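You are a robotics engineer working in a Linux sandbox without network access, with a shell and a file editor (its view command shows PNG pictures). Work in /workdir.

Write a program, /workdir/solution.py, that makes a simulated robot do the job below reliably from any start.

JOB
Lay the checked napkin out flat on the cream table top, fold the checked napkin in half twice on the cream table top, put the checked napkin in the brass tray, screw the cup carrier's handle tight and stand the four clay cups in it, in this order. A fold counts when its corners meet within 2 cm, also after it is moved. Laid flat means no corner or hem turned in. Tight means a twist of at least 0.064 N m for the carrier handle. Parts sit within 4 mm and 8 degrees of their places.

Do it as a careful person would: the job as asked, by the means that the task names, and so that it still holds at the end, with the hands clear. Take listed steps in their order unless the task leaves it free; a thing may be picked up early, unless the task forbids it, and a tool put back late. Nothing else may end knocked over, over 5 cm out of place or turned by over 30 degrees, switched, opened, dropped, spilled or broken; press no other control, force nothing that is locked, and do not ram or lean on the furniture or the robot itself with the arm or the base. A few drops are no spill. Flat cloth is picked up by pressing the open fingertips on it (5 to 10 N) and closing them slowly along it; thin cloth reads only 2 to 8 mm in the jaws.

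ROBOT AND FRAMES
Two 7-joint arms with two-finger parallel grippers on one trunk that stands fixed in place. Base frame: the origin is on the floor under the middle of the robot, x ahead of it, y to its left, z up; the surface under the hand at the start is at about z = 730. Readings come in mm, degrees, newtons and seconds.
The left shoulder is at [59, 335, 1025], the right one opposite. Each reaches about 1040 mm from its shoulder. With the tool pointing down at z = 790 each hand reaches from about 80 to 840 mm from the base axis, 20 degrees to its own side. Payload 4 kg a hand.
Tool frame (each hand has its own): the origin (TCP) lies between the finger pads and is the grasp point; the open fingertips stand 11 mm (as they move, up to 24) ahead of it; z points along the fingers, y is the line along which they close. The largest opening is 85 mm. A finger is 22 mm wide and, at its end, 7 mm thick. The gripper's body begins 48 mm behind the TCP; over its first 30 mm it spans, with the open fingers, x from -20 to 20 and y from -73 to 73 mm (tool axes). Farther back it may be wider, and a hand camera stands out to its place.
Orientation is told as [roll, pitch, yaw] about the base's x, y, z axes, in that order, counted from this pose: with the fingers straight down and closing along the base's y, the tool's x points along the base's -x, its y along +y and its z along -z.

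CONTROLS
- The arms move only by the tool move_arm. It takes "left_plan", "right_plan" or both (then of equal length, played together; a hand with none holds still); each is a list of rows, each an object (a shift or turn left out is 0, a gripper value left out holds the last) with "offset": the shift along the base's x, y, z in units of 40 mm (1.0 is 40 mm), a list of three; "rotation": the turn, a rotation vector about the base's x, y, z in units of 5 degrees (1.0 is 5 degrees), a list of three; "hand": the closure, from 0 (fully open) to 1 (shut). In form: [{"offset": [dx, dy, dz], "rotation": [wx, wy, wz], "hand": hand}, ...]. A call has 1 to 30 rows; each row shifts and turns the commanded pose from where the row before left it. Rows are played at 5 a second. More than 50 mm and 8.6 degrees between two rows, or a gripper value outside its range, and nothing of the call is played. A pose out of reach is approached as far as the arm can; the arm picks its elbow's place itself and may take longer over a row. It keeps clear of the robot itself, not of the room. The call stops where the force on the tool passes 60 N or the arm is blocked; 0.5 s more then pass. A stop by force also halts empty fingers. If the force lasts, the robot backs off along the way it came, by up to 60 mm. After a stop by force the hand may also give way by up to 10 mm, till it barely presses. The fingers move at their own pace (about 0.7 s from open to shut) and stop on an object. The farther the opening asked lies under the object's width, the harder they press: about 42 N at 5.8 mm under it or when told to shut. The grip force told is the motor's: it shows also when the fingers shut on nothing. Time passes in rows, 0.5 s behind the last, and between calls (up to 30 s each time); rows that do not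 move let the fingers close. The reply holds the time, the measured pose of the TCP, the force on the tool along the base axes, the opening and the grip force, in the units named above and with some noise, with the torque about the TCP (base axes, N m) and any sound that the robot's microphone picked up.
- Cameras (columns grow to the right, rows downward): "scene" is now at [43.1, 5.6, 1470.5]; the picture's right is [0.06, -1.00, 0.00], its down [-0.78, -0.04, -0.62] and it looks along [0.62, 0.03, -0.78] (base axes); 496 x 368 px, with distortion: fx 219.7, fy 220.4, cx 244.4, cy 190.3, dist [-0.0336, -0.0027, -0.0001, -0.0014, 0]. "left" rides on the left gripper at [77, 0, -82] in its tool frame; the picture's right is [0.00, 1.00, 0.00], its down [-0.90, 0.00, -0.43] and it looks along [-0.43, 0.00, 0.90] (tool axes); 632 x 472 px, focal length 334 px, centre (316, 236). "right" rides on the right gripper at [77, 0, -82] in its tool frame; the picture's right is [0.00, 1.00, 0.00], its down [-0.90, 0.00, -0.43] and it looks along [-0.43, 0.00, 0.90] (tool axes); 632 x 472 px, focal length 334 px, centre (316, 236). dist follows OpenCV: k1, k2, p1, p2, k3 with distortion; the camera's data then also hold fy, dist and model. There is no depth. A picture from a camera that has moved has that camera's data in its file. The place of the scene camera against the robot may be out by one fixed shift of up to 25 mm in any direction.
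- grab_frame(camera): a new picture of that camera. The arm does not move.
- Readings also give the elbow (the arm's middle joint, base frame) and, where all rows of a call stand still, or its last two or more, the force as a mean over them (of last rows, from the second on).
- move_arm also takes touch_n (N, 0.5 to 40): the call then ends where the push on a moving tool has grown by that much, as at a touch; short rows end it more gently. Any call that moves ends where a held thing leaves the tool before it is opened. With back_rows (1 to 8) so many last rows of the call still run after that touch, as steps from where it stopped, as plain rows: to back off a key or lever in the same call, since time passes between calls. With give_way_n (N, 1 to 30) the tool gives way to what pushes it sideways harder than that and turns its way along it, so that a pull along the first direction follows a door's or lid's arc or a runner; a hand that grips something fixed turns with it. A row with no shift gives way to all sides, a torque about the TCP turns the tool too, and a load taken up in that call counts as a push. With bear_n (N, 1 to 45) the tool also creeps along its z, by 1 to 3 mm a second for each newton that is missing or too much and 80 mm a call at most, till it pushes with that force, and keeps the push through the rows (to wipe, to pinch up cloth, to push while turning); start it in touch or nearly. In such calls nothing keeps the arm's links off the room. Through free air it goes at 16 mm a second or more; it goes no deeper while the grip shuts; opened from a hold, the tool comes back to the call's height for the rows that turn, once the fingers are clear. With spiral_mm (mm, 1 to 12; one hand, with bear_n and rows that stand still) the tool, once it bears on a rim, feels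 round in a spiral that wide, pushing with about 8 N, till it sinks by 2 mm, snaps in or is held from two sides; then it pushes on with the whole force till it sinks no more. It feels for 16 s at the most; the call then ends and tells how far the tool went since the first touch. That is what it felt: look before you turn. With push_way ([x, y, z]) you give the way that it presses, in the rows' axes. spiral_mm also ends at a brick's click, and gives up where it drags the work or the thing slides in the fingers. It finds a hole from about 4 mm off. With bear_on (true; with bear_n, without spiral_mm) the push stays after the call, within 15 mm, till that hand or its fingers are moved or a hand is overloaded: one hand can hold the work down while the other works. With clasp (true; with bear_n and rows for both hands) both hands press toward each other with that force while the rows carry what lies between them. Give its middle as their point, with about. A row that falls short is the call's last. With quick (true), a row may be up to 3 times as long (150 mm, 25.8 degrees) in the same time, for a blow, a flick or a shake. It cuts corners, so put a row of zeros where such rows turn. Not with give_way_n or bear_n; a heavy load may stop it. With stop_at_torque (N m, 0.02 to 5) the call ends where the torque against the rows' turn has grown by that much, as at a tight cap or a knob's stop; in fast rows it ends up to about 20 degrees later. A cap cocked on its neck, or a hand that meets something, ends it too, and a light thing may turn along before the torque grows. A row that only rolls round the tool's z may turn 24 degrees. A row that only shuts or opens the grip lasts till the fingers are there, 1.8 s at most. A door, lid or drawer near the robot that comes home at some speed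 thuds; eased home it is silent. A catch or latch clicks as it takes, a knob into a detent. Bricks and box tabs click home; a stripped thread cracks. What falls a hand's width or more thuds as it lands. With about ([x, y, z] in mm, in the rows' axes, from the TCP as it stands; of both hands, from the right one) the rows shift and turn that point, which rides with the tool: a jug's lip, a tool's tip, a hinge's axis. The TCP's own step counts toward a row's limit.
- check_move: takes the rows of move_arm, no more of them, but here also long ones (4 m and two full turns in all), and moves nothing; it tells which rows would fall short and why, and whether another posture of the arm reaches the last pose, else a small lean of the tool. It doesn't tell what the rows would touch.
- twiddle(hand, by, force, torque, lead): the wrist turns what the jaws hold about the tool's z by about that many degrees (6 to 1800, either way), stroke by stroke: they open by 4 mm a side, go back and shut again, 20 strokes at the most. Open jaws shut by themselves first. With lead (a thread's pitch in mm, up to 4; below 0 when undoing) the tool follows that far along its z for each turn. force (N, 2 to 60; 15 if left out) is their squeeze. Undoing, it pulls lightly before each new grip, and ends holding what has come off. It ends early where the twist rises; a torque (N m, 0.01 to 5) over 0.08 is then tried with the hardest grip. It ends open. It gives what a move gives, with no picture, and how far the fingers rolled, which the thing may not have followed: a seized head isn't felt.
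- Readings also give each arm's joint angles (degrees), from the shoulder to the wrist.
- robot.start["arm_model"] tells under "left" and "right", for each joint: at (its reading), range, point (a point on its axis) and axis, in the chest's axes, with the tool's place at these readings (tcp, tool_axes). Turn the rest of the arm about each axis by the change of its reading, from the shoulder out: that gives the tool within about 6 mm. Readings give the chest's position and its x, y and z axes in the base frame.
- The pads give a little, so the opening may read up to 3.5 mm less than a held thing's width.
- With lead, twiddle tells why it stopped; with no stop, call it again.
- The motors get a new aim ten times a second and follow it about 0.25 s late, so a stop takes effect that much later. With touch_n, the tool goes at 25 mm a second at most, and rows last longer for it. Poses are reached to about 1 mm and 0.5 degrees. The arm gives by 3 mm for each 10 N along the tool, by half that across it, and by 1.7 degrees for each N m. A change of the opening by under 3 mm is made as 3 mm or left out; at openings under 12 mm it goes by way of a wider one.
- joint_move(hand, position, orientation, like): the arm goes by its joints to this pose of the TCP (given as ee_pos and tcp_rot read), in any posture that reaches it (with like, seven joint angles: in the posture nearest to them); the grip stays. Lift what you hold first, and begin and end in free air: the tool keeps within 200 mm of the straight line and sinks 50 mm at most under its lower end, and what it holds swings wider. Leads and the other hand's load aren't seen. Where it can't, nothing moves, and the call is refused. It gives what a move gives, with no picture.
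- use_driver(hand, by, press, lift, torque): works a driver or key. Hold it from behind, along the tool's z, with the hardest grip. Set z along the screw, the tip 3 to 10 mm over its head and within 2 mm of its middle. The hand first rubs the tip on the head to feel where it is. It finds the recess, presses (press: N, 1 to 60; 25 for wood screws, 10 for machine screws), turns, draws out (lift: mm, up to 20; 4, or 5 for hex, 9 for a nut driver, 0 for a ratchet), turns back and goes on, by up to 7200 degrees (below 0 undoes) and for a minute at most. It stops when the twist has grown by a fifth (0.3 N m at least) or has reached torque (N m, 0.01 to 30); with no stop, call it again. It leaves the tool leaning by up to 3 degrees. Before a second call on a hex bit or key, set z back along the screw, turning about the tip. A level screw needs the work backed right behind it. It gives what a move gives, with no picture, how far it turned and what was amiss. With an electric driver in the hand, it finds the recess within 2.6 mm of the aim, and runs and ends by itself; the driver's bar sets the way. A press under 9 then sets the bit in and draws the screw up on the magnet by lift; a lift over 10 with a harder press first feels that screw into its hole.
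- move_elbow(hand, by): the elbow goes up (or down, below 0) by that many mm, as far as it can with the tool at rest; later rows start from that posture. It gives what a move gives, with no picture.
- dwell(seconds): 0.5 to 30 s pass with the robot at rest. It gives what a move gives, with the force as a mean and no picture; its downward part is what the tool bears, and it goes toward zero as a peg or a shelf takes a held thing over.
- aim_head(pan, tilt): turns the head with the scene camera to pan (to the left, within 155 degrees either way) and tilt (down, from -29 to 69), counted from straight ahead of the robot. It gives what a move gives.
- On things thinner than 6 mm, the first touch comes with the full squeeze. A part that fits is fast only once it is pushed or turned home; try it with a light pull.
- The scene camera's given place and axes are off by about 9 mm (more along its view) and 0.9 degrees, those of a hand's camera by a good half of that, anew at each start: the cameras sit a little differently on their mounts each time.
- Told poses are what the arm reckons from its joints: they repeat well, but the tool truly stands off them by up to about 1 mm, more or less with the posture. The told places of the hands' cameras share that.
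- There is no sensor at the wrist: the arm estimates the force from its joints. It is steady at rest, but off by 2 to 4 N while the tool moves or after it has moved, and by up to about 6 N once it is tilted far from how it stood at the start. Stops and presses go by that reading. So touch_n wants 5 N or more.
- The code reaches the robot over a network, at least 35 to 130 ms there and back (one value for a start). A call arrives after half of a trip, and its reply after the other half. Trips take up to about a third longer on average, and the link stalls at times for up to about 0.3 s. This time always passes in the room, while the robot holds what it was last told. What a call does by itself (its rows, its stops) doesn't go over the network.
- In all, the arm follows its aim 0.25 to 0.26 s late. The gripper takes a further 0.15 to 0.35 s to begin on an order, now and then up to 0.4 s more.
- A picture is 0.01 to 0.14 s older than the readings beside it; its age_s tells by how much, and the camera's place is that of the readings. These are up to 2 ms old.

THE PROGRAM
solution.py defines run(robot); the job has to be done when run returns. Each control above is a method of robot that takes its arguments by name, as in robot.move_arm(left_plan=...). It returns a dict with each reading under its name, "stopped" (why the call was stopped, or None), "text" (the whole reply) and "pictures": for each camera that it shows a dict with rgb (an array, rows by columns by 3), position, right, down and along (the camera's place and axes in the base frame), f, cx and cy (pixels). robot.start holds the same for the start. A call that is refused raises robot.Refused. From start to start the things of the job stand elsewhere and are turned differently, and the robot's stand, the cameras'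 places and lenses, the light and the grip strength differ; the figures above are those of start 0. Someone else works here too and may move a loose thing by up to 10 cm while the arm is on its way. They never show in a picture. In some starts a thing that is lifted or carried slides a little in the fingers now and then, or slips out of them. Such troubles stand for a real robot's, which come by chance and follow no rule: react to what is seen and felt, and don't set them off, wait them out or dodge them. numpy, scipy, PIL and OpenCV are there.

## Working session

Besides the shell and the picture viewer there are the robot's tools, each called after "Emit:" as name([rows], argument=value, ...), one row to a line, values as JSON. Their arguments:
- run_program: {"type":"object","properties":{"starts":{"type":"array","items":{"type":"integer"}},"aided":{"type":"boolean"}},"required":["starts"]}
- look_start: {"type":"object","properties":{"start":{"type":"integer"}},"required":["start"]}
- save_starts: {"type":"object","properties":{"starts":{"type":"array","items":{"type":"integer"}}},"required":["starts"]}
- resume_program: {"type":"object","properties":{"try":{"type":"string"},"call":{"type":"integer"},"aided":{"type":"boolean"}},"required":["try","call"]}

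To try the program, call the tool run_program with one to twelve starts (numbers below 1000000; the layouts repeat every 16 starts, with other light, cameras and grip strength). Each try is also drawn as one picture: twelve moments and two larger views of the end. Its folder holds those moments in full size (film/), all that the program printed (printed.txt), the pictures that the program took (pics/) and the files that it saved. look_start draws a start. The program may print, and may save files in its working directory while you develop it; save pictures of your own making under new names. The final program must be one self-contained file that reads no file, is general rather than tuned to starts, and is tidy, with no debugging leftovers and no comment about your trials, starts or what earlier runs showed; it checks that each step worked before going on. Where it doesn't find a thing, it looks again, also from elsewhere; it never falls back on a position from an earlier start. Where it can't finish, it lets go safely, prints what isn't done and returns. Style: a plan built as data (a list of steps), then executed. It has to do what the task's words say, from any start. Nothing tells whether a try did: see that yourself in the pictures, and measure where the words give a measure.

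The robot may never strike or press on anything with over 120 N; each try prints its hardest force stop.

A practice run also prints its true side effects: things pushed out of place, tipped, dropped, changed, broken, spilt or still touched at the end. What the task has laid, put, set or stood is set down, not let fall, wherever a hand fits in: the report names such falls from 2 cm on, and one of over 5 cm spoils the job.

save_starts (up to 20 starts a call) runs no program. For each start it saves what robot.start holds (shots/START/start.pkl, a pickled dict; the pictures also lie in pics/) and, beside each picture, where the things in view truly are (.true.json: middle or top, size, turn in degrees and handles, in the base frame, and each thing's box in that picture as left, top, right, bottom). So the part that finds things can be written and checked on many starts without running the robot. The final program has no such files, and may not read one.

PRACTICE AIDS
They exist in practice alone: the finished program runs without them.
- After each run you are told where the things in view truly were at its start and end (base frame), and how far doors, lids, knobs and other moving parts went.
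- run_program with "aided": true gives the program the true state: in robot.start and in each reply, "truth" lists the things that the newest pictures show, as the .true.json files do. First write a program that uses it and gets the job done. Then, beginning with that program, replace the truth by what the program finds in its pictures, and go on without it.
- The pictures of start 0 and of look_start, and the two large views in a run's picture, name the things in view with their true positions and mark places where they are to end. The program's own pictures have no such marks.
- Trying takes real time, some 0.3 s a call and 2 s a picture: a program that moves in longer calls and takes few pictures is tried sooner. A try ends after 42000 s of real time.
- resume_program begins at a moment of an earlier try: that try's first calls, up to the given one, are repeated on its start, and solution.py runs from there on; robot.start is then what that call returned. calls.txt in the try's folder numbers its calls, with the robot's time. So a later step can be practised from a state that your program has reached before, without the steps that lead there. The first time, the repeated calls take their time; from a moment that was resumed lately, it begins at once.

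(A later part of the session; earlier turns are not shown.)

```bash
cd /workdir && cat src/header.txt src/motion.py src/sight.py
```

```text
"""Folds the napkin into the tray, screws the carrier's handle on and stands the four cups in the carrier.

All places come from the hand cameras. The napkin is laid flat hem by hem with both hands, and folded by
lifting its middle line and laying it down with both halves trailing. PLAN, at the end, lists the steps.
"""
from contextlib import suppress
from dataclasses import dataclass, replace
from itertools import permutations, product

import cv2
import numpy as np
from scipy.ndimage import gaussian_filter1d, minimum_filter1d
from scipy.optimize import least_squares, linear_sum_assignment
from scipy.spatial.transform import Rotation
from contextlib import suppress
from dataclasses import dataclass, replace
from itertools import combinations, permutations, product

import numpy as np
from scipy.spatial.transform import Rotation

# --- Robot geometry (mm, degrees) ---
LEFT, RIGHT = "left", "right"
SHOULDER = {LEFT: np.array([60.0, 335.0, 1025.0]), RIGHT: np.array([60.0, -335.0, 1025.0])}
UPPER_ARM, FOREARM, WRIST_TO_TIP = 421.0, 314.4, 333.0
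TCP_TO_TIP = 23.5                       # with the jaws nearly shut
CAMERA = np.array([77.0, 0.0, -105.5])  # from the fingertips, tool axes
TOOL_DOWN = np.diag([-1.0, 1.0, -1.0])
UP = np.array([0.0, 0.0, 1.0])
OPEN, SHUT = 85.0, 0.0
ROWS_PER_S, ROWS_PER_CALL = 5.0, 30


class Trouble(Exception):
    """A step did not work out."""


def unit(v):
    v = np.asarray(v, float)
    return v / max(np.linalg.norm(v), 1e-9)


def heading(degrees):
    """Level unit vector with that azimuth."""
    return np.array([np.cos(np.radians(degrees)), np.sin(np.radians(degrees)), 0.0])


def azimuth(v):
    return float(np.degrees(np.arctan2(v[1], v[0])))


def wrap(degrees, period=360.0):
    return (degrees + period / 2) % period - period / 2


def at_height(p, z):
    return np.array([p[0], p[1], z], float)


def apart(p, q):
    """Level distance of two points."""
    return float(np.hypot(p[0] - q[0], p[1] - q[1]))


def closure(width):
    return float(np.interp(width, [0, 9.5, 16.8, 33.8, 42.3, 85.1], [1, 0.9, 0.8, 0.6, 0.5, 0]))


@dataclass(frozen=True)
class Pose:
    """A hand's place: the point between the shut fingertips, the yaw, and the lean
    (a level vector in degrees, toward where the fingers point). The jaws close across
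    the yaw's heading; the hand camera sits on the side opposite to that heading."""
    tip: np.ndarray
    yaw: float
    lean: np.ndarray = (0.0, 0.0, 0.0)
    width: float = None

    def axes(self):
        tilt = Rotation.from_rotvec([self.lean[1], -self.lean[0], 0], degrees=True)
        return (tilt * Rotation.from_euler("z", self.yaw, degrees=True)).as_matrix() @ TOOL_DOWN

    def tcp(self):
        return np.asarray(self.tip, float) - TCP_TO_TIP * self.axes()[:, 2]

    def but(self, **changes):
        return replace(self, **changes)

    def shifted(self, by):
        return replace(self, tip=np.asarray(self.tip, float) + by)


def hand_blocks(width):
    """The hand as blocks, from the fingers up, each given by its eight corners from the fingertips (tool axes)."""
    half, end = width / 2, np.interp(width, [35, 60, OPEN], [0, -4, -12])
    finger = [((-11, 11), (half, half + 11), (end - 38, end)),
              ((-14, 14), (half, half + 24), (end - 62, end - 30)),
              ((-19, 19), (half / 2, 63 + width / 8), (-115, end - 60))]
    spans = [(x, sign * np.array(y), z) for x, y, z in finger for sign in (1, -1)]
    body = [((-x, x), (-y, y), (-380, -101)) for x, y in ((39, 17), (30, 30), (17, 41))]
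    spans += [((-20, 20), (-30, 30), (-115, -71)), *body, ((-44, 44), (-44, 44), (-380, -170)),
              ((-58, -33), (-17, 17), (-145, -101)), ((62, 100), (-14, 14), (-135, -97))]
    return np.array([list(product(*span)) for span in spans], float)


def hand_corners(pose, width):
    return hand_blocks(width) @ pose.axes().T + pose.tip


def hand_distance(pose, width, points):
    """How near the hand comes to the points."""
    blocks = hand_blocks(width)
    local = ((points - pose.tip) @ pose.axes())[:, None]
    return float(np.linalg.norm(np.clip(local, blocks.min(1), blocks.max(1)) - local, axis=2).min())


def hands_apart(poses):
    """How near two hands, with their jaws half open, come to each other."""
    corners = hand_corners(poses[RIGHT], OPEN / 2)
    return hand_distance(poses[LEFT], OPEN / 2, np.linspace(corners[:, ::2], corners[:, 1::2], 8).reshape(-1, 3))


def arm_azimuth(side, pose):
    """Azimuth of the wrist from its shoulder."""
    return azimuth(pose.tip - WRIST_TO_TIP * pose.axes()[:, 2] - SHOULDER[side])


def posture(side, pose):
    """Rough joint angles for the pose with the elbow straight up; None if out of reach or if the wrist would flip."""
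    along = pose.axes()[:, 2]
    arm = pose.tip - WRIST_TO_TIP * along - SHOULDER[side]
    span = np.linalg.norm(arm)
    if not 250 < span < 714:
        return None
    bend = np.degrees(np.arccos((span ** 2 - UPPER_ARM ** 2 - FOREARM ** 2) / (2 * UPPER_ARM * FOREARM)))
    lift = np.degrees(np.arccos(arm[2] / span) - np.arcsin(FOREARM * np.sin(np.radians(bend)) / span))
    slope = np.radians(lift + bend)
    forearm = np.sin(slope) * heading(azimuth(arm)) + np.cos(slope) * UP
    cock = np.degrees(np.arccos(forearm @ along))
    if cock > 108 or np.arctan2(along @ heading(azimuth(arm)), along[2]) % (2 * np.pi) < slope + 0.2:
        return None
    mirror = -1 if side == LEFT else 1
    roll = wrap(pose.yaw - azimuth(arm) - 180)
    return [float(q) for q in (mirror * azimuth(arm), lift, 0, bend, 0, cock, mirror * roll)]


def reachable(side, pose, toward=None):
    """The pose, leaning outward or inward (or along `toward`) as much as the reach asks for."""
    way = heading(azimuth(pose.tip - SHOULDER[side])) if toward is None else toward
    for extra in sorted(np.arange(-45, 46, 1.5), key=abs):
        leaning = pose.but(lean=np.asarray(pose.lean) + extra * way)
        if posture(side, leaning):
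            return leaning
    raise Trouble(f"{np.round(pose.tip).tolist()} is out of the {side} hand's reach")


@dataclass
class Leg:
    """One straight stretch for one hand or both."""
    goals: dict
    speed: float = 240.0
    rows: int = 1


class Rig:
    """Moves the arms and keeps the newest readings."""

    def __init__(self, robot):
        self.robot = robot
        self.reading = robot.start

    def call(self, control, **arguments):
        try:
            reply = getattr(self.robot, control)(**arguments)
        except self.robot.Refused as refusal:
            raise Trouble(f"{control} was refused: {refusal}") from refusal
        if "left_ee_pos" in reply:
            self.reading = reply
        return reply

    def width(self, side):
        return self.reading[f"{side}_width"]

    def pose(self, side):
        """The measured pose, its yaw counted through the last joint's range."""
        turn = Rotation.from_euler("xyz", self.reading[f"{side}_tcp_rot"], degrees=True)
        along = turn.apply(-UP)
        lean = unit(at_height(along, 0)) * np.degrees(np.arccos(np.clip(-along[2], -1, 1)))
        upright = Rotation.from_rotvec([-lean[1], lean[0], 0], degrees=True) * turn
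        pose = Pose(np.array(self.reading[f"{side}_ee_pos"]) + TCP_TO_TIP * along,
                    azimuth(upright.apply([1, 0, 0])), lean)
        roll = self.reading[f"{side}_joint angles"][6] * (-1 if side == LEFT else 1)
        wound = arm_azimuth(side, pose) + 180 + roll
        return pose.but(yaw=wound + wrap(pose.yaw - wound))

    def rows(self, legs):
        """The rows of move_arm that lead through these legs."""
        now = {side: self.pose(side) for leg in legs for side in leg.goals}
        plans = {side: [] for side in now}
        widths = {side: self.width(side) for side in now}
        for leg in legs:
            goals, count = dict(now), leg.rows
            for side, goal in leg.goals.items():
                middle = arm_azimuth(side, goal) + 180
                goal = goals[side] = goal.but(yaw=middle + wrap(goal.yaw - middle))
                tilt = np.linalg.norm(np.subtract(goal.lean, now[side].lean))
                way = np.linalg.norm(goal.tip - now[side].tip) + TCP_TO_TIP * np.radians(tilt)
                roll = abs(goal.yaw - now[side].yaw)
                slant = np.radians(max(np.linalg.norm(goal.lean), np.linalg.norm(now[side].lean)))
                turn = np.sqrt(roll ** 2 + tilt ** 2 + 2 * roll * tilt * np.sin(slant / 2))
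                count = max(count, way * ROWS_PER_S / leg.speed, turn / 8.4)
            count = int(np.ceil(count))
            for side, start in now.items():
                goal, last = goals[side], start
                for share in np.arange(1, count + 1) / count:
                    here = Pose(start.tip + share * (goal.tip - start.tip),
                                start.yaw + share * (goal.yaw - start.yaw),
                                start.lean + share * np.subtract(goal.lean, start.lean))
                    turn = Rotation.from_matrix(here.axes() @ last.axes().T).as_rotvec(degrees=True)
                    row = {"offset": ((here.tcp() - last.tcp()) / 40).tolist(),
                           "rotation": (turn / 5).tolist()}
                    if goal.width is not None:
                        row["hand"] = closure(widths[side] + share * (goal.width - widths[side]))
                    plans[side].append(row)
                    last = here
                if goal.width is not None:
                    widths[side] = goal.width
                now[side] = last
        return plans

    def move(self, *legs, **options):
        """Plays the legs; returns why the arms were stopped, or None."""
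        plans = self.rows(legs)
        for first in range(0, len(next(iter(plans.values()))), ROWS_PER_CALL):
            part = {f"{side}_plan": rows[first:first + ROWS_PER_CALL] for side, rows in plans.items()}
            stopped = self.call("move_arm", **part, **options)["stopped"]
            if stopped:
                return stopped
        return None

    def reach(self, *legs):
        """Plays the legs, which have to go through to their end."""
        stopped = self.move(*legs)
        if stopped:
            raise Trouble(f"the arm was stopped: {stopped}")
        for side, goal in legs[-1].goals.items():
            if np.linalg.norm(self.pose(side).tip - goal.tip) > 12:
                raise Trouble(f"the {side} hand fell short of {np.round(goal.tip).tolist()}")

    def swing(self, side, pose):
        """Takes a free hand to the pose by its joints, ending with the elbow up."""
        turn = Rotation.from_matrix(pose.axes() @ TOOL_DOWN).as_euler("xyz", degrees=True)
        return self.call("joint_move", hand=side, position=pose.tcp().tolist(),
                         orientation=turn.tolist(), like=posture(side, pose))["stopped"]


def looking(side, target, height, yaw=180.0):
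    """The pose with the camera that high over the target and the fingers out of the way."""
    for tilt in range(13, 45, 3):
        pose = Pose(np.zeros(3), yaw, -tilt * heading(yaw), OPEN)
        sight = pose.axes() @ [-np.sin(np.radians(13)), 0, np.cos(np.radians(13))]
        pose = pose.but(tip=np.asarray(target) - height * sight - pose.axes() @ CAMERA)
        if posture(side, pose):
            return pose
    return reachable(side, pose)
import cv2
import numpy as np
from scipy.ndimage import gaussian_filter1d, minimum_filter1d
from scipy.optimize import least_squares
from scipy.spatial.transform import Rotation

from motion import *

# --- Cameras ---


class View:
    """A picture with its camera; `mount` corrects the told place (shift and turn, camera axes)."""

    def __init__(self, picture, mount=np.zeros(6)):
        self.picture = picture
        self.rgb = np.asarray(picture["rgb"], np.float32)
        told = np.array([picture["right"], picture["down"], picture["along"]], float).T
        told = Rotation.from_matrix(told).as_matrix()
        self.position = np.array(picture["position"], float) + told @ mount[:3]
        self.axes = told @ Rotation.from_rotvec(mount[3:], degrees=True).as_matrix()
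        self.focal = np.array([picture["f"], picture.get("fy", picture["f"])])
        self.centre = np.array([picture["cx"], picture["cy"]]) - 0.5
        self.lens = picture.get("dist")

    def project(self, points):
        local = (np.asarray(points, float) - self.position) @ self.axes
        flat = local[..., :2] / np.maximum(local[..., 2:], 1e-3)
        if self.lens is not None:
            spread = np.minimum((flat ** 2).sum(-1, keepdims=True), 4)
            flat = flat * (1 + self.lens[0] * spread + self.lens[1] * spread ** 2)
        return flat * self.focal + self.centre


def sample(image, pixels, outside=np.nan):
    """The image's values at the pixels (..., 2)."""
    grid = np.asarray(pixels, np.float32).reshape(-1, pixels.shape[-2], 2)
    values = cv2.remap(image, grid, None, cv2.INTER_LINEAR, borderValue=(outside,) * 4)
    return values.reshape(pixels.shape[:-1] + image.shape[2:])


def edge_steps(image, pixels, normals, reach):
    """How far along each normal the image rises most steeply, and how steeply."""
    steps = np.arange(-reach - 1, reach + 1.1, 0.5)
    profile = sample(image, pixels[:, None] + steps[:, None] * normals[:, None])
    rise = np.nan_to_num(profile[:, 4:] - profile[:, :-4])
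    best = np.clip(rise.argmax(1), 1, rise.shape[1] - 2)
    before, peak, after = (rise[np.arange(len(best)), best + k] for k in (-1, 0, 1))
    fine = np.clip((after - before) / np.maximum(4 * peak - 2 * before - 2 * after, 1e-6), -1, 1)
    return steps[2:-2][best] + 0.5 * fine, peak


def fit_edges(image, outline, guess, spread, contrast, reaches=(6, 3, 2)):
    """Fits parameters so that the outline lies on the image's edges. outline(parameters) gives
    the pixels and their normals toward the higher side; spread is how far each parameter may
    stray. Returns the parameters and the share of the outline that lies on an edge."""
    fitted = np.array(guess, float)
    for reach in reaches:
        pixels, normals = outline(fitted)
        steps, rises = edge_steps(image, pixels, normals, reach)
        weights = np.clip(rises / contrast, 0, 1) ** 2
        found = pixels + steps[:, None] * normals

        def misses(parameters):
            return ((outline(parameters)[0] - found) * normals).sum(1)

        fitted = least_squares(lambda p: np.r_[weights * misses(p), (p - guess) / spread * 0.3],
                               fitted, loss="cauchy", f_scale=reach / 4, x_scale=spread, max_nfev=12).x
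    return fitted, float(np.mean((np.abs(misses(fitted)) < 1.2) & (weights > 0.5)))


def edge_pixels(view, points, along, higher):
    """Pixels of edge points, and their normals toward the side that `higher` points to."""
    pixels = view.project(points)
    tangents = view.project(points + along) - pixels
    normals = tangents[:, ::-1] * [1, -1] / np.linalg.norm(tangents, axis=1, keepdims=True)
    sides = np.sign(((view.project(points + higher) - pixels) * normals).sum(1, keepdims=True))
    return pixels, normals * sides


def open_finger_edges():
    """Points on the edges of the fully opened fingers (tool axes), with the edges' directions
    and the directions toward their brighter sides."""
    edges = [((10.9, 43.8, -22), (10.9, 43.8, 5), (0, 1, 0), 12),
             ((10.9, 49.1, -22), (10.9, 49.1, 2), (0, -1, 0), 12),
             ((10.9, 44.8, -25.8), (10.9, 48.1, -25.8), (0, 0, 1), 6),
             ((-10.85, 42.5, -16), (-10.85, 42.5, 6), (-1, 0, 0), 12),
             ((6, 42.5, 11.45), (-6, 42.5, 11.45), (0, 0, 1), 8),
             ((8, 42.5, -25.7), (-8, 42.5, -25.7), (0, 0, 1), 8)]
    rows = [np.array([point, unit(np.subtract(end, start)), brighter]) * [1, finger, 1]
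            for finger in (1, -1) for start, end, brighter, count in edges
            for point in np.linspace(start, end, count)]
    return np.array(rows).transpose(1, 0, 2)


def brightness(view):
    return np.log(cv2.GaussianBlur(view.rgb.mean(2), (0, 0), 0.8) + 8)


def find_mount(picture, pose):
    """How a hand camera truly sits, from where it sees its open fingers; None if unsure."""
    points, along, brighter = open_finger_edges() @ pose.axes().T
    points += pose.tcp()
    view = View(picture)
    image = brightness(view)
    normals = 3 * edge_pixels(view, points, along, brighter)[1]
    shifts = np.mgrid[-14:15, -14:15, -24:25:2].reshape(3, -1).T
    pixels = view.project(points - (shifts @ view.axes.T)[:, None])
    rises = np.nan_to_num(sample(image, pixels + normals) - sample(image, pixels - normals))
    guess = np.r_[shifts[np.clip(rises, -0.25, 0.25).sum(1).argmax()], 0, 0, 0]
    mount, share = fit_edges(image, lambda m: edge_pixels(View(picture, m), points, along, brighter),
                             guess, np.array([3, 3, 6, 0.4, 0.4, 0.4]), 0.15, (5, 3, 2))
    return mount if share > 0.75 else None
```

```bash
cd /workdir && cat src/find.py src/cell.py
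```

```text
from sight import *

# --- The things of the job (mm) ---
TABLE_Z, TABLE_HALF = 730.0, np.array([320.0, 480.0])
NAPKIN_SIDE = 334.0
STRIPE_PERIOD, STRIPE_OFF_MIDDLE = 29.8, 4.25   # the middle stripe misses the napkin's middle
CORNER_ROUNDING = 3.3                           # the outline cuts a corner of the cloth by this much
TRAY_SIDE, TRAY_RIM, TRAY_FLOOR = 245.0, 22.0, 4.0
CARRIER_HALF, CARRIER_TOP, HOLE_OUT, HOLE_RADIUS = 80.0, 32.0, 60.7, 23.4
CUP_RADIUS, CUP_FOOT_RADIUS, CUP_HEIGHT, CUP_SEAT = 28.5, 19.0, 64.0, 9.0
HANDLE_HEIGHT, HANDLE_RADIUS, KNOB_MIDDLE, STEM_RADIUS, FOOT_HEIGHT = 127.0, 13.5, 112.0, 3.3, 13.5

# Outlines from the foot up, as (height, radius).
CUP_SHAPE = np.array([(0, CUP_FOOT_RADIUS), (CUP_HEIGHT, CUP_RADIUS)])
HANDLE_SHAPE = np.array([(0, 12.3), (FOOT_HEIGHT, 12.3), (FOOT_HEIGHT + 1, STEM_RADIUS), (94, STEM_RADIUS),
                         (99, HANDLE_RADIUS), (HANDLE_HEIGHT, HANDLE_RADIUS)])


class Look(View):
    """A hand camera's view with its colours told apart, relative to the table's own colour."""

    def __init__(self, picture, mount, pose, width, table_tint=None):
        super().__init__(picture, mount)
        hand = np.zeros(self.rgb.shape[:2], np.uint8)
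        for block in hand_corners(pose, width)[:7]:
            cv2.fillConvexPoly(hand, cv2.convexHull(self.project(block).astype(np.int32)), 1)
        self.seen = np.float32(cv2.dilate(hand, disc(3)) == 0)
        logs = np.log(cv2.GaussianBlur(self.rgb, (0, 0), 0.7) + 4)
        self.green = np.ascontiguousarray(logs[..., 1])
        tint = logs[..., :2] - logs[..., 1:]
        if table_tint is None:
            pale = (np.abs(tint).max(2) < 0.5) & (self.green > np.percentile(self.green, 60)) & (self.seen > 0)
            table_tint = np.median(tint[:len(pale) // 2][pale[:len(pale) // 2]], axis=0)
        self.table_tint = table_tint
        reddish, yellowish = (tint - table_tint).transpose(2, 0, 1)
        self.tinted = np.float32(np.abs(reddish) + np.abs(yellowish))
        self.pale = self.green - self.tinted
        lit = logs[..., 0] > np.percentile(logs[..., 0][self.tinted <= max(self.tinted.min(), 0.15)], 70) - 1.0
        self.red = np.float32(reddish - yellowish) * lit * self.seen
        self.brass = np.float32(yellowish - reddish > 0.3) * self.seen
        self.brown = np.float32((reddish > 0.2) & (self.red < 0.7)) * self.seen * (1 - self.brass)


def disc(radius):
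    return cv2.getStructuringElement(cv2.MORPH_ELLIPSE, (2 * radius + 1,) * 2)


def circle(count):
    return np.array([heading(angle) for angle in np.arange(count) * 360 / count])


class Ground:
    """A level plane round a point, as a map of 1 mm squares: columns along x, rows along y."""

    def __init__(self, centre, reach, z):
        self.origin = np.round(centre[:2]) - reach
        x, y = np.meshgrid(*(np.arange(2 * r) for r in np.broadcast_to(reach, 2)))
        self.points = np.dstack([x + self.origin[0], y + self.origin[1], np.full(x.shape, z)])

    def draw(self, look, image):
        return sample(image, look.project(self.points), 0)

    def place(self, column_row):
        return at_height(np.asarray(column_row) + self.origin, TABLE_Z)

    def before_leaflet(self, table):
        """Leaves out the leaflet, which has pictures of the very things."""
        return (self.points[..., 0] < table[0] + 125) | (self.points[..., 1] < table[1] - 20)

    def within(self, table, margin=0.0):
        return (np.abs(self.points[..., :2] - table[:2]) < TABLE_HALF + margin).all(2)


def largest_outline(mask):
    outlines = cv2.findContours(np.uint8(mask), cv2.RETR_EXTERNAL, cv2.CHAIN_APPROX_NONE)[0]
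    return max(outlines, key=cv2.contourArea)[:, 0] if outlines else None


def edge_score(look, image, points, higher, contrast, worst=-1):
    """How well outlines (..., points, 3) lie on edges, up to 1; hidden points count 0."""
    rise = sample(image, look.project(points + higher)) - sample(image, look.project(points - higher))
    return (np.clip(np.nan_to_num(rise) / contrast, worst, 1) * sample(look.seen, look.project(points), 0)).mean(-1)


def fit_place(look, image, outline, guess, contrast):
    """Fits a thing's place; outline(place) gives its edge points and the way to their brighter side."""
    def pixels(place):
        points, higher, along = outline(place)
        return edge_pixels(look, points, along, higher)

    image = np.where(look.seen > 0, image, np.float32("nan"))
    return fit_edges(image, pixels, guess, np.full(len(guess), 5.0), contrast, (4, 2))


def find_table(look):
    """The table's middle, from its near right corner."""
    ground = Ground(look.position, 420, TABLE_Z)
    tinted, light, seen, brass = (ground.draw(look, image) for image in (look.tinted, look.green, look.seen, look.brass))
    cream = (tinted < 0.25) & (light > np.percentile(look.green, 80) - 0.7)
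    shares = []
    for axis, length in ((1, 320), (0, 160)):
        def inside(image, mm=4):
            return np.roll(image, -mm, axis)

        step = np.maximum((inside(tinted, -4) - inside(tinted)) / 0.12, (inside(light) - inside(light, -4)) / 0.4)
        edge = np.clip(step, 0, 1) * inside(cream) * inside(cream, 9) * inside(seen * (1 - brass), -4)
        shares.append(cv2.blur(np.float32(edge), (5, length) if axis else (length, 5),
                               anchor=(2, 0) if axis else (0, 2), borderType=cv2.BORDER_CONSTANT))
    score = shares[0] * shares[1]
    row, column = np.unravel_index(score.argmax(), score.shape)
    return ground.place(np.array([column, row]) + TABLE_HALF) if score.max() > 0.3 else None


def find_tray(look, table):
    """The tray's middle and yaw."""
    ground = Ground(table, TABLE_HALF.astype(int) + 25, TABLE_Z + TRAY_RIM)
    brass = np.uint8(ground.draw(look, look.brass) > 0.5)
    outline = largest_outline(cv2.morphologyEx(cv2.morphologyEx(brass, cv2.MORPH_CLOSE, disc(3)),
                                               cv2.MORPH_OPEN, disc(2)))
    if outline is None:
        return None
    middle, sides, yaw = cv2.minAreaRect(outline)
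    if np.abs(np.array(sides) - TRAY_SIDE).max() > 9:
        return None
    return ground.place(middle), wrap(yaw, 90)


def carrier_outline(place):
    """Edges of the carrier's top plate; the plate is lighter than its holes, the table lighter still."""
    rim = circle(20)
    out = circle(4)
    side = np.cross(UP, out)
    steps = np.linspace(-60, 60, 10)[:, None, None]
    points = np.vstack([(HOLE_OUT * circle(8)[1::2, None] + HOLE_RADIUS * rim).reshape(-1, 3),
                        (CARRIER_HALF * out + steps * side).reshape(-1, 3)])
    higher = np.vstack([np.tile(rim, (4, 1)), np.tile(out, (len(steps), 1))])
    turn = Rotation.from_euler("z", place[2], degrees=True)
    higher = turn.apply(higher)
    return turn.apply(points) + at_height(place, TABLE_Z + CARRIER_TOP), higher, np.cross(UP, higher)


def find_carrier(look, table):
    """The carrier's middle and yaw."""
    ground = Ground(table, TABLE_HALF.astype(int) + 25, TABLE_Z + CARRIER_TOP)
    brown = ground.draw(look, look.brown) * (ground.points[..., 0] < table[0] + 110)
    filled = cv2.blur(np.float32(brown), (130, 130))
    if filled.max() < 0.7:
        return None
    spots = ground.points[::3, ::3][filled[::3, ::3] > filled.max() - 0.1] * [1, 1, 0]
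    best = (-1, None)
    for yaw in range(-45, 45, 3):
        points, higher, _ = carrier_outline([0, 0, yaw])
        scores = edge_score(look, look.green, spots[:, None] + points, 4 * higher, 0.4)
        best = max(best, (scores.max(), [*spots[scores.argmax(), :2], yaw]))
    place, share = fit_place(look, look.green, carrier_outline, best[1], 0.12)
    in_view = sample(look.seen, look.project(carrier_outline(place)[0]), 0).mean()
    return (at_height(place, TABLE_Z), place[2]) if share > 0.4 and in_view > 0.9 else None


def follow_carrier(look, carrier):
    """The carrier's middle and yaw, if it still stands about there."""
    place, share = fit_place(look, look.green, carrier_outline, [*carrier[0][:2], carrier[1]], 0.12)
    return (at_height(place, TABLE_Z), place[2]) if share > 0.25 and apart(place, carrier[0]) < 8 else None


def cup_score(look, feet, step=2.2, contrast=0.5):
    """How well upright cups with their feet at these points (..., 3) fit the picture: the rim's
    inner edge on the camera's side, its outer edge on the far side."""
    feet = np.asarray(feet, float)[..., None, :]
    away = (feet - look.position) * [1, 1, 0] + 1e-6
    away = away / np.linalg.norm(away, axis=-1, keepdims=True)
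    rim = circle(32)
    ways = rim[:, :1] * away + rim[:, 1:2] * np.cross(UP, away)
    radii = np.where(rim[:, :1] > -0.1, CUP_RADIUS - 0.6, CUP_RADIUS - 3.3)
    return edge_score(look, look.pale, feet + CUP_HEIGHT * UP + radii * ways, step * ways, contrast, 0)


def hole_filled(look, hole):
    """Whether a cup stands in that hole of the carrier; None if the picture does not tell."""
    ways = circle(24)
    empty = edge_score(look, look.green, at_height(hole, TABLE_Z + CARRIER_TOP) + HOLE_RADIUS * ways, 2.2 * ways, 0.4, 0)
    filled = cup_score(look, hole + np.mgrid[-3:4, -3:4, :1].reshape(3, -1).T).max()
    return bool(filled > empty) if max(filled, empty) > 0.6 and abs(filled - empty) > 0.12 else None


def follow_cup(look, foot):
    """The foot of the upright cup, if it stands about there."""
    spots = foot + np.mgrid[-8:8.1:0.5, -8:8.1:0.5, :1].reshape(3, -1).T
    scores = cup_score(look, spots, 1.2, 2.5)
    found = spots[scores >= 0.97 * scores.max()].mean(0)
    return found if cup_score(look, found) > 0.5 and apart(found, foot) < 7 else None


def find_cups(look, table, lift=0.0):
    """The feet of the upright cups that stand that high over the table, the clearest first."""
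    ground = Ground(table, TABLE_HALF.astype(int), TABLE_Z + lift + CUP_HEIGHT)
    brown = ground.draw(look, look.brown) * ground.before_leaflet(table)
    spots = ground.points[::2, ::2][cv2.blur(np.float32(brown), (37, 37))[::2, ::2] > 0.85] - CUP_HEIGHT * UP
    scores = cup_score(look, spots) if len(spots) else np.zeros(1)
    cups = []
    while scores.max() > 0.8:
        spot = spots[scores.argmax()]
        scores[np.linalg.norm(spots - spot, axis=1) < 50] = -1
        cups.append(follow_cup(look, spot))
    return [cup for cup in cups if cup is not None]


def handle_outline(look, foot):
    """Edges of the upright handle's brass foot and stem, and of its knob."""
    away = unit(at_height(foot - look.position, 0))
    across = np.cross(UP, away)
    arc = circle(24)
    arc = arc[(arc[:, 0] > -0.3) & (np.abs(arc[:, 1]) > 0.4)]
    ways = arc[:, :1] * away + arc[:, 1:2] * across
    radii = np.r_[np.full(5, STEM_RADIUS), np.full(4, HANDLE_RADIUS - 0.5)][:, None]
    heights = np.r_[np.linspace(25, 60, 5), np.linspace(105, 118, 4)][:, None]
    points = [12.3 * ways + FOOT_HEIGHT * UP] + [sign * radii * across + heights * UP for sign in (1, -1)]
    higher = [ways] + [np.tile(sign * across, (len(radii), 1)) for sign in (1, -1)]
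    along = [np.cross(UP, ways), np.tile(UP, (2 * len(radii), 1))]
    return foot + np.vstack(points), np.vstack(higher), np.vstack(along)


def find_handle(look, table):
    """The foot of the handle that stands loose on the table."""
    ground = Ground(table, TABLE_HALF.astype(int), TABLE_Z + FOOT_HEIGHT / 2)
    brass = np.float32(ground.draw(look, look.brass))
    scores = cv2.blur(brass, (15, 15)) - 2 * cv2.blur(brass, (61, 61))
    spots = ground.points[scores > 0.25] * [1, 1, 0] + TABLE_Z * UP
    if not len(spots):
        return None
    foot = spots[:, None] + 9 * circle(12) + FOOT_HEIGHT / 2 * UP
    knob = spots[:, None] + 9 * circle(12) + KNOB_MIDDLE * UP
    stem = spots[:, None] + np.linspace(20, 90, 12)[:, None] * UP
    scores = (sample(look.brass, look.project(foot), 0) + sample(look.brown, look.project(knob), 0)
              + sample(np.maximum(look.brass, look.brown), look.project(stem), 0)).mean(1)
    if scores.max() < 2.2:
        return None
    guess = spots[scores > scores.max() - 0.1].mean(0)[:2]
    place, share = fit_place(look, -look.tinted, lambda p: handle_outline(look, at_height(p, TABLE_Z)), guess, 0.15)
    return at_height(place, TABLE_Z) if share > 0.4 else None


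def shows_foot(look, foot):
    """Whether the handle's brass foot is at that point."""
    return sample(look.brass, look.project(foot + 9 * circle(24) + FOOT_HEIGHT * UP), 0).mean() > 0.4


def shows_table(look, point, radius):
    """Whether a good part of the level circle round the point shows the bare table."""
    bare = look.seen * (look.tinted < 0.15) * (look.green > np.median(look.green) - 0.3)
    return sample(np.float32(bare), look.project(point + radius * circle(24)), 0).mean() > 0.4


def find_lying(look, table, shape, known):
    """The middle of a thing of that shape that lies on its side, and the azimuth from its foot to its top.
    `known` holds the points of each thing that is not meant."""
    free = look.seen.copy()
    for points in known:
        cv2.fillConvexPoly(free, cv2.convexHull(look.project(points).astype(np.int32)), 0)
    ground = Ground(table, TABLE_HALF.astype(int), TABLE_Z + shape[[0, -1], 1].mean())
    coloured = np.float32(ground.draw(look, (2 * np.maximum(look.brown, look.brass) - 1) * free) * ground.before_leaflet(table))
    outline = np.vstack([shape, shape[::-1] * [1, -1]]) - [shape[-1, 0] / 2, 0]

    def best_match(image, yaws):
        matches = []
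        for yaw in yaws:
            corners = np.int32(outline @ [heading(yaw)[:2], heading(yaw + 90)[:2]] * 16 + 80 * 16)
            inside = cv2.fillPoly(np.zeros((161, 161), np.float32), [corners], 1, shift=4)
            around = cv2.dilate(inside, disc(7)) - inside
            scores = cv2.filter2D(image, -1, (inside / inside.sum() - around / around.sum()) / 2, borderType=cv2.BORDER_CONSTANT)
            matches.append((scores.max(), np.unravel_index(scores.argmax(), scores.shape)[::-1], yaw))
        return max(matches)

    _, (column, row), yaw = best_match(coloured, range(0, 360, 10))
    left, top = max(column - 90, 0), max(row - 90, 0)
    score, (column, row), yaw = best_match(coloured[top:row + 90, left:column + 90], range(yaw - 8, yaw + 9))
    return (ground.place([left + column, top + row]), yaw) if score > 0.45 else None


@dataclass
class Corner:
    tip: np.ndarray
    inward: np.ndarray
    angle: float
    square: float       # 1 where the weave runs along the edges of a right angle, -1 across them


class Napkin:
    """The napkin's outline as seen from above."""

    def __init__(self, ground, red, outline):
        self.mask = cv2.fillPoly(np.zeros(red.shape, np.uint8), [outline], 1)
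        self.ground = ground
        self.spread = cv2.contourArea(outline) / NAPKIN_SIDE ** 2
        self.middle = ground.place(np.argwhere(self.mask).mean(0)[::-1])
        self.outline = self.even_steps(outline + ground.origin)
        slope = cv2.Sobel(red, cv2.CV_32F, 1, 0) + 1j * cv2.Sobel(red, cv2.CV_32F, 0, 1)
< truncated lines 298-320 >
            inward = unit(ahead + back)
            near = np.linalg.norm(self.ground.points - self.outline[i] - 24 * inward, axis=2) < 26
            weave = self.weave[near].sum() / (np.abs(self.weave[near]).sum() + 1e-6)
            square = -np.real(weave * np.exp(-4j * np.radians(azimuth(inward))))
            corners.append(Corner(self.outline[i] - inward, inward, np.degrees(np.arccos(ahead @ back)), square))
        return corners

    def quadrangle(self):
        """The four points where straight lines through the outline's sides meet, anticlockwise."""
        box = self.box()
        lines = []
        for start, end in zip(box, np.roll(box, -1, axis=0)):
            along = unit(end - start)
            share = (self.outline - start) @ along / apart(start, end)
            depth = (self.outline - start) @ np.cross(UP, along)
            side = self.outline[(np.abs(share - 0.5) < 0.42) & (depth < 50)]
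            if len(side) < 20:
                return box
            x, y, *point = cv2.fitLine(np.float32(side[:, :2]), cv2.DIST_HUBER, 0, 0.01, 0.01).ravel()
            lines.append([-y, x, np.dot([-y, x], point)])
        pairs = np.stack([np.roll(lines, 1, axis=0), lines], axis=1)
        return np.array([at_height(np.linalg.solve(pair[:, :2], pair[:, 2]), TABLE_Z) for pair in pairs])

    def four_corners(self):
        """Where the outline reaches farthest toward each corner of its quadrangle."""
        ways = [unit(corner - self.middle) for corner in self.quadrangle()]
        return [Corner(self.outline[np.argmax(self.outline @ way)], -way, 90.0, 1.0) for way in ways]

    def box(self):
        """The smallest rectangle round the outline, anticlockwise from the near right corner."""
        middle, sides, yaw = cv2.minAreaRect(np.float32(self.outline[:, :2]))
        if abs(wrap(yaw, 180)) > 45:
            sides = sides[::-1]
        return rectangle(at_height(middle, TABLE_Z), wrap(yaw, 90), *sides)

    def blunt(self):
        """How far the outline stays away from each corner of its quadrangle."""
        return np.linalg.norm(self.quadrangle()[:, None] - self.outline, axis=2).min(1)


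def rectangle(middle, yaw, length, width):
    """Its corners, anticlockwise from the near right one."""
    signs = np.array([[-1, -1], [1, -1], [1, 1], [-1, 1]])
    return middle + signs @ [length / 2 * heading(yaw), width / 2 * heading(yaw + 90)]


def side_lengths(corners):
    return np.linalg.norm(corners - np.roll(corners, -1, axis=0), axis=1)


def to_stripe(look, point, way, band=12.0):
    """How far it is from the point, along the way, to the middle of the nearest white stripe."""
    steps = np.arange(-30, 30) + 0.5
    pixels = look.project(point + 2 * UP + steps[:, None] * way + np.linspace(-band, band, 24)[:, None, None] * np.cross(UP, way))
    profile = sample(look.red, pixels, 0).sum(0) / (sample(look.seen, pixels, 0).sum(0) + 1e-3)
    wave = (profile.mean() - profile) @ np.exp(2j * np.pi * steps / STRIPE_PERIOD)
    return float(np.angle(wave) * STRIPE_PERIOD / (2 * np.pi))


def find_edge(look, point, outward):
    """Where the cloth ends, from the point outward, and the way along that edge (anticlockwise)."""
    along, depths = np.cross(UP, outward), np.arange(-10, 40, 0.25)
    patch = point + 1.5 * UP + np.arange(-29.5, 30)[:, None, None] * along + depths[:, None] * outward
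    red = sample(look.red, look.project(patch), 0)
    ends = np.where(red > np.percentile(red, 90) / 2, depths, depths[0]).max(1)
    before, after = np.percentile(ends.reshape(2, -1), 65, axis=1)
    if not depths[0] < min(before, after) <= max(before, after) < depths[-1] or abs(after - before) > 8:
        raise Trouble("the napkin's edge is not where it was seen")
    return point + (before + after) / 2 * outward, unit(30 * along + (after - before) * outward)


def wider_margin(look, corners):
    """1 if the stripes leave the wider margin at the cloth's far edge, -1 if at its near edge."""
    near_right, far_right, far_left, near_left = corners
    margins = 0.0
    for share in (0.55, 0.7, 0.85):
        near, far = near_right + share * (near_left - near_right), far_right + share * (far_left - far_right)
        way = unit(far - near)
        margins += to_stripe(look, far - 48 * way, -way) - to_stripe(look, near + 48 * way, way)
    return np.sign(margins)


def cloth_middle(look, corners, inset):
    """Where the cloth is halved between its near and far edge, that far inside its left edge
    (or its right one, below 0). Counting by the stripes leaves wrinkles out of account."""
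    near, far = corners[[3, 2]] if inset > 0 else corners[:2]
    way, beyond = unit(far - near), wider_margin(look, corners) * STRIPE_OFF_MIDDLE
    middle = (near + far) / 2 - inset * np.cross(UP, way)
    return middle + to_stripe(look, middle - beyond * way, way) * way


def has_moved(colour, before, now, place):
    """Whether, near the place, one look shows that colour where the other shows the bare table."""
    ground = Ground(place, 130, place[2])
    there = [ground.draw(look, getattr(look, colour)) > 0.7 for look in (before, now)]
    bare = [cv2.erode(np.uint8(ground.draw(look, look.seen * (look.tinted < 0.2)) > 0.5), disc(11)) for look in (before, now)]
    return (there[0] * bare[1]).sum() + (there[1] * bare[0]).sum() > 250


def find_napkin(look, table, z=TABLE_Z + 1):
    """The napkin, if all of it is in the picture."""
    ground = Ground(table, TABLE_HALF.astype(int) + 30, z)
    red = ground.draw(look, look.red)
    checks = cv2.morphologyEx(np.uint8((red > 0.6) & ground.within(table, 5)), cv2.MORPH_OPEN, disc(1))
    stripes = np.uint8((red > 0.13) & (ground.draw(look, look.tinted) < 0.5)) & cv2.dilate(checks, disc(11))
    stripes = cv2.morphologyEx(stripes, cv2.MORPH_OPEN, disc(2))
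    outline = largest_outline(cv2.morphologyEx(checks | stripes, cv2.MORPH_CLOSE, disc(8)))
    if outline is None or cv2.contourArea(outline) < 0.05 * NAPKIN_SIDE ** 2:
        return None
    napkin = Napkin(ground, red, outline)
    napkin.whole = not (cv2.dilate(napkin.mask, disc(4)) & (ground.draw(look, look.seen) < 0.5)).any()
    return napkin


def free_corner(look, table, way):
    """Where the cloth reaches farthest along the way."""
    napkin = find_napkin(look, table, TABLE_Z + 1.5)
    if napkin is None:
        raise Trouble("its free corner is not in view")
    return napkin.outline[np.argmax(napkin.outline @ way)] + CORNER_ROUNDING * way


def pair_score(first, second):
    """How much two corners of the outline look like the two ends of one hem."""
    length, way = apart(first.tip, second.tip), unit(second.tip - first.tip)
    score = 3 * min(length / NAPKIN_SIDE, 1) - max(length - NAPKIN_SIDE - 12, 0) / 15
    slants = [wrap(azimuth(first.inward) - azimuth(way)), wrap(azimuth(-way) - azimuth(second.inward))]
    side = np.sign(sum(slants))
    for corner, slant in zip((first, second), slants):
        score += 0.5 * corner.square - max(corner.angle - 95, 0) / 30 - max(75 - corner.angle, 0) / 100
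        score -= min(abs(side * slant - corner.angle / 2) / 30, 1.5)
    return score
from find import *

# --- The table and what stands on it ---
CLEAR_Z = 915.0                             # fingertips this high pass over everything
WALL_ROOM = 150.0                           # this far from the wall at the table's left edge, a hand turns freely
BACK_ZONE = np.array([95.0, -10.0])         # a leaflet leans back behind this point (from the table's middle)
BACK_SLOPE = 54.0
GLANCES = np.array([[0, 0, 0], [-60, 50, 30], [40, -70, 50], [-40, -110, 20], [30, 120, 40]], float)


def column(foot, radius, height):
    """Points on an upright cylinder."""
    return (foot + radius * circle(24) + np.linspace(0, height, 9)[:, None, None] * UP).reshape(-1, 3)


def rim(middle, yaw, side, height):
    """Points on the upper edges and the lower corners of a square thing."""
    corners = rectangle(at_height(middle, TABLE_Z + height), yaw, side, side)
    return np.vstack([np.linspace(corners, np.roll(corners, 1, axis=0), 25).reshape(-1, 3), corners - height * UP])


class Cell:
    """What is known of the table, and the ways to find out more and to move over it."""

    def __init__(self, rig):
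        self.rig = rig
        self.mounts, self.tints = {}, {}
        self.table = self.tray = self.tray_home = self.carrier = self.handle = self.napkin = None
        self.cups = []
        self.folds, self.folded_away = 0, False
        self.last_look = None

    def at(self, x, y, height=0.0):
        """A point counted from the table's middle."""
        return self.table + [x, y, height]

    def wall(self):
        return self.table[1] + TABLE_HALF[1]

    def look(self, side):
        picture = self.rig.call("grab_frame", camera=side)["pictures"][side]
        self.last_look = Look(picture, self.mounts[side], self.rig.pose(side), self.rig.width(side), self.tints.get(side))
        self.tints[side] = self.last_look.table_tint
        return self.last_look

    def search(self, what, finder, side, target, height, others=None):
        """Looks down on the target, then from elsewhere, till the finder finds its thing."""
        for glance in GLANCES:
            spot = at_height(target + glance, target[2])
            spot[1] = min(spot[1], self.wall() - 105) if side == LEFT else spot[1]
            self.travel({side: looking(side, spot, height + glance[2]), **(others or {})})
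            found = finder(self.look(side))
            if found is not None:
                return found
        raise Trouble(f"{what} cannot be found")

    def resting(self, side):
        """Where a hand waits, out of the other's way and view."""
        return reachable(side, Pose(self.at(-170, 260 if side == LEFT else -300, 290), 180, width=OPEN))

    def travel(self, goals, over=CLEAR_Z):
        """Takes the hands to their goals, crossing the table no lower than `over` and away from the wall."""
        def raised(poses, limit=np.inf):
            tips = {side: np.clip(pose.tip, [-np.inf, -np.inf, over], [np.inf, limit, np.inf]) for side, pose in poses.items()}
            return Leg({side: pose if (tips[side] == pose.tip).all() else reachable(side, pose.but(tip=tips[side]))
                        for side, pose in poses.items()}, rows=0)

        now = {side: self.rig.pose(side) for side in goals}
        turning = LEFT in goals and abs(wrap(goals[LEFT].yaw - now[LEFT].yaw)) > 15
        limit = self.wall() - WALL_ROOM if turning else np.inf
        self.rig.reach(raised(now), raised(now, limit), raised(goals, limit), raised(goals), Leg(goals))

    def things(self, but=None):
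        """The points of each thing that stands about, but for the one at `but`."""
        upright = [(cup, CUP_RADIUS, CUP_HEIGHT) for cup in self.cups] + [(self.handle, HANDLE_RADIUS, HANDLE_HEIGHT)]
        return [rim(*self.carrier, 2 * CARRIER_HALF, CARRIER_TOP), rim(*self.tray, TRAY_SIDE, TRAY_RIM)] + [
            column(*thing) for thing in upright if thing[0] is not None and (but is None or apart(thing[0], but) > 20)]

    def clearance(self, pose, width, but=None):
        """How near the hand comes to the wall, the leaflet, the things and, behind its fingers, the table."""
        blocks = hand_corners(pose, width) - self.table
        x, y, z = blocks.reshape(-1, 3).T
        slope = np.radians(BACK_SLOPE)
        leaflet = np.maximum(BACK_ZONE[1] - y, z * np.cos(slope) - (x - BACK_ZONE[0]) * np.sin(slope))
        return min(hand_distance(pose, width, np.vstack(self.things(but))), leaflet.min(),
                   TABLE_HALF[1] - y.max(), blocks[2:, :, 2].min())

    def note_standing(self, look):
        """Takes over what the look shows of the carrier, its handle and the cups; True if all are known."""
        self.carrier = find_carrier(look, self.table) or self.carrier
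        handle = find_handle(look, self.table)
        self.handle = self.handle if handle is None else handle
        self.note_cups(look, find_cups(look, self.table))
        return True if self.carrier and self.handle is not None and len(self.cups) == 4 else None

    def note_cups(self, look, cups):
        """Keeps the cups known before, unless the look shows that they are gone."""
        self.cups = (cups + [old for old in self.cups if all(apart(old, cup) > 45 for cup in cups)
                             and not shows_table(look, old + CUP_HEIGHT * UP, CUP_RADIUS - 8)])[:4]


def calibrate(cell):
    """Finds how the hand cameras sit on their mounts."""
    rig = cell.rig
    for side in (LEFT, RIGHT):
        mount = find_mount(rig.robot.start["pictures"][side], rig.pose(side))
        cell.mounts[side] = np.zeros(6) if mount is None else mount


def survey(cell):
    """Finds the table and the things that stand on it."""
    right, left = np.array([470.0, -280.0, TABLE_Z]), np.array([560.0, 300.0, TABLE_Z])
    for side, target in ((LEFT, left), (RIGHT, right)):
        if cell.rig.swing(side, looking(side, target, 470)):
            raise Trouble(f"the {side} arm was stopped on its way to look")
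    cell.table = cell.search("the table", find_table, RIGHT, right, 470)
    cell.search("the carrier with its handle and cups", cell.note_standing, LEFT, cell.at(-60, 270), 500,
                {RIGHT: looking(RIGHT, cell.at(-70, -250), 470)})


def slide_tray(cell, near, route):
    """Takes the tray, which is near that point, by its near rim and slides it through the places (middle and yaw)
    that the route gives for it."""
    def grip(place, height, width=None):
        middle, yaw = place
        return {RIGHT: reachable(RIGHT, Pose(at_height(middle - (TRAY_SIDE / 2 - 1.5) * heading(yaw), TABLE_Z + height),
                                             yaw + 90, width=width), heading(yaw))}

    rig = cell.rig
    cell.tray = cell.search("the tray", lambda look: find_tray(look, cell.table), RIGHT, near, 470)
    before, places = cell.last_look, route(cell.tray)
    place, yaw = places[-1]
    if apart(cell.tray[0], place) < 12 and abs(cell.tray[1] - yaw) < 4:
        return
    cell.travel(grip(cell.tray, 70, 36))
    if has_moved("brass", before, cell.look(RIGHT), grip(cell.tray, TRAY_RIM)[RIGHT].tip):
        raise Trouble("the tray has been moved")
    rig.reach(Leg(grip(cell.tray, 10), speed=150), Leg(grip(cell.tray, 10, SHUT)))
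    if not 1 < rig.width(RIGHT) < 8:
        raise Trouble("the tray's rim is not in the jaws")
    rig.reach(*(Leg(grip(stop, 10), speed=160) for stop in places), Leg(grip((place, yaw), 10)),
              Leg(grip((place, yaw), 10, 30)), Leg(grip((place, yaw), 70)))
    cell.tray = (place, yaw)


def park_tray(cell):
    """Makes room for the napkin."""
    def back_corner(tray):
        cell.tray_home = cell.tray_home or tray
        return [(cell.at(192, -345), 0.0)]

    slide_tray(cell, cell.tray[0] if cell.tray else cell.at(-70, -250), back_corner)


def return_tray(cell):
    slide_tray(cell, cell.tray[0], lambda tray: [cell.tray_home])
```

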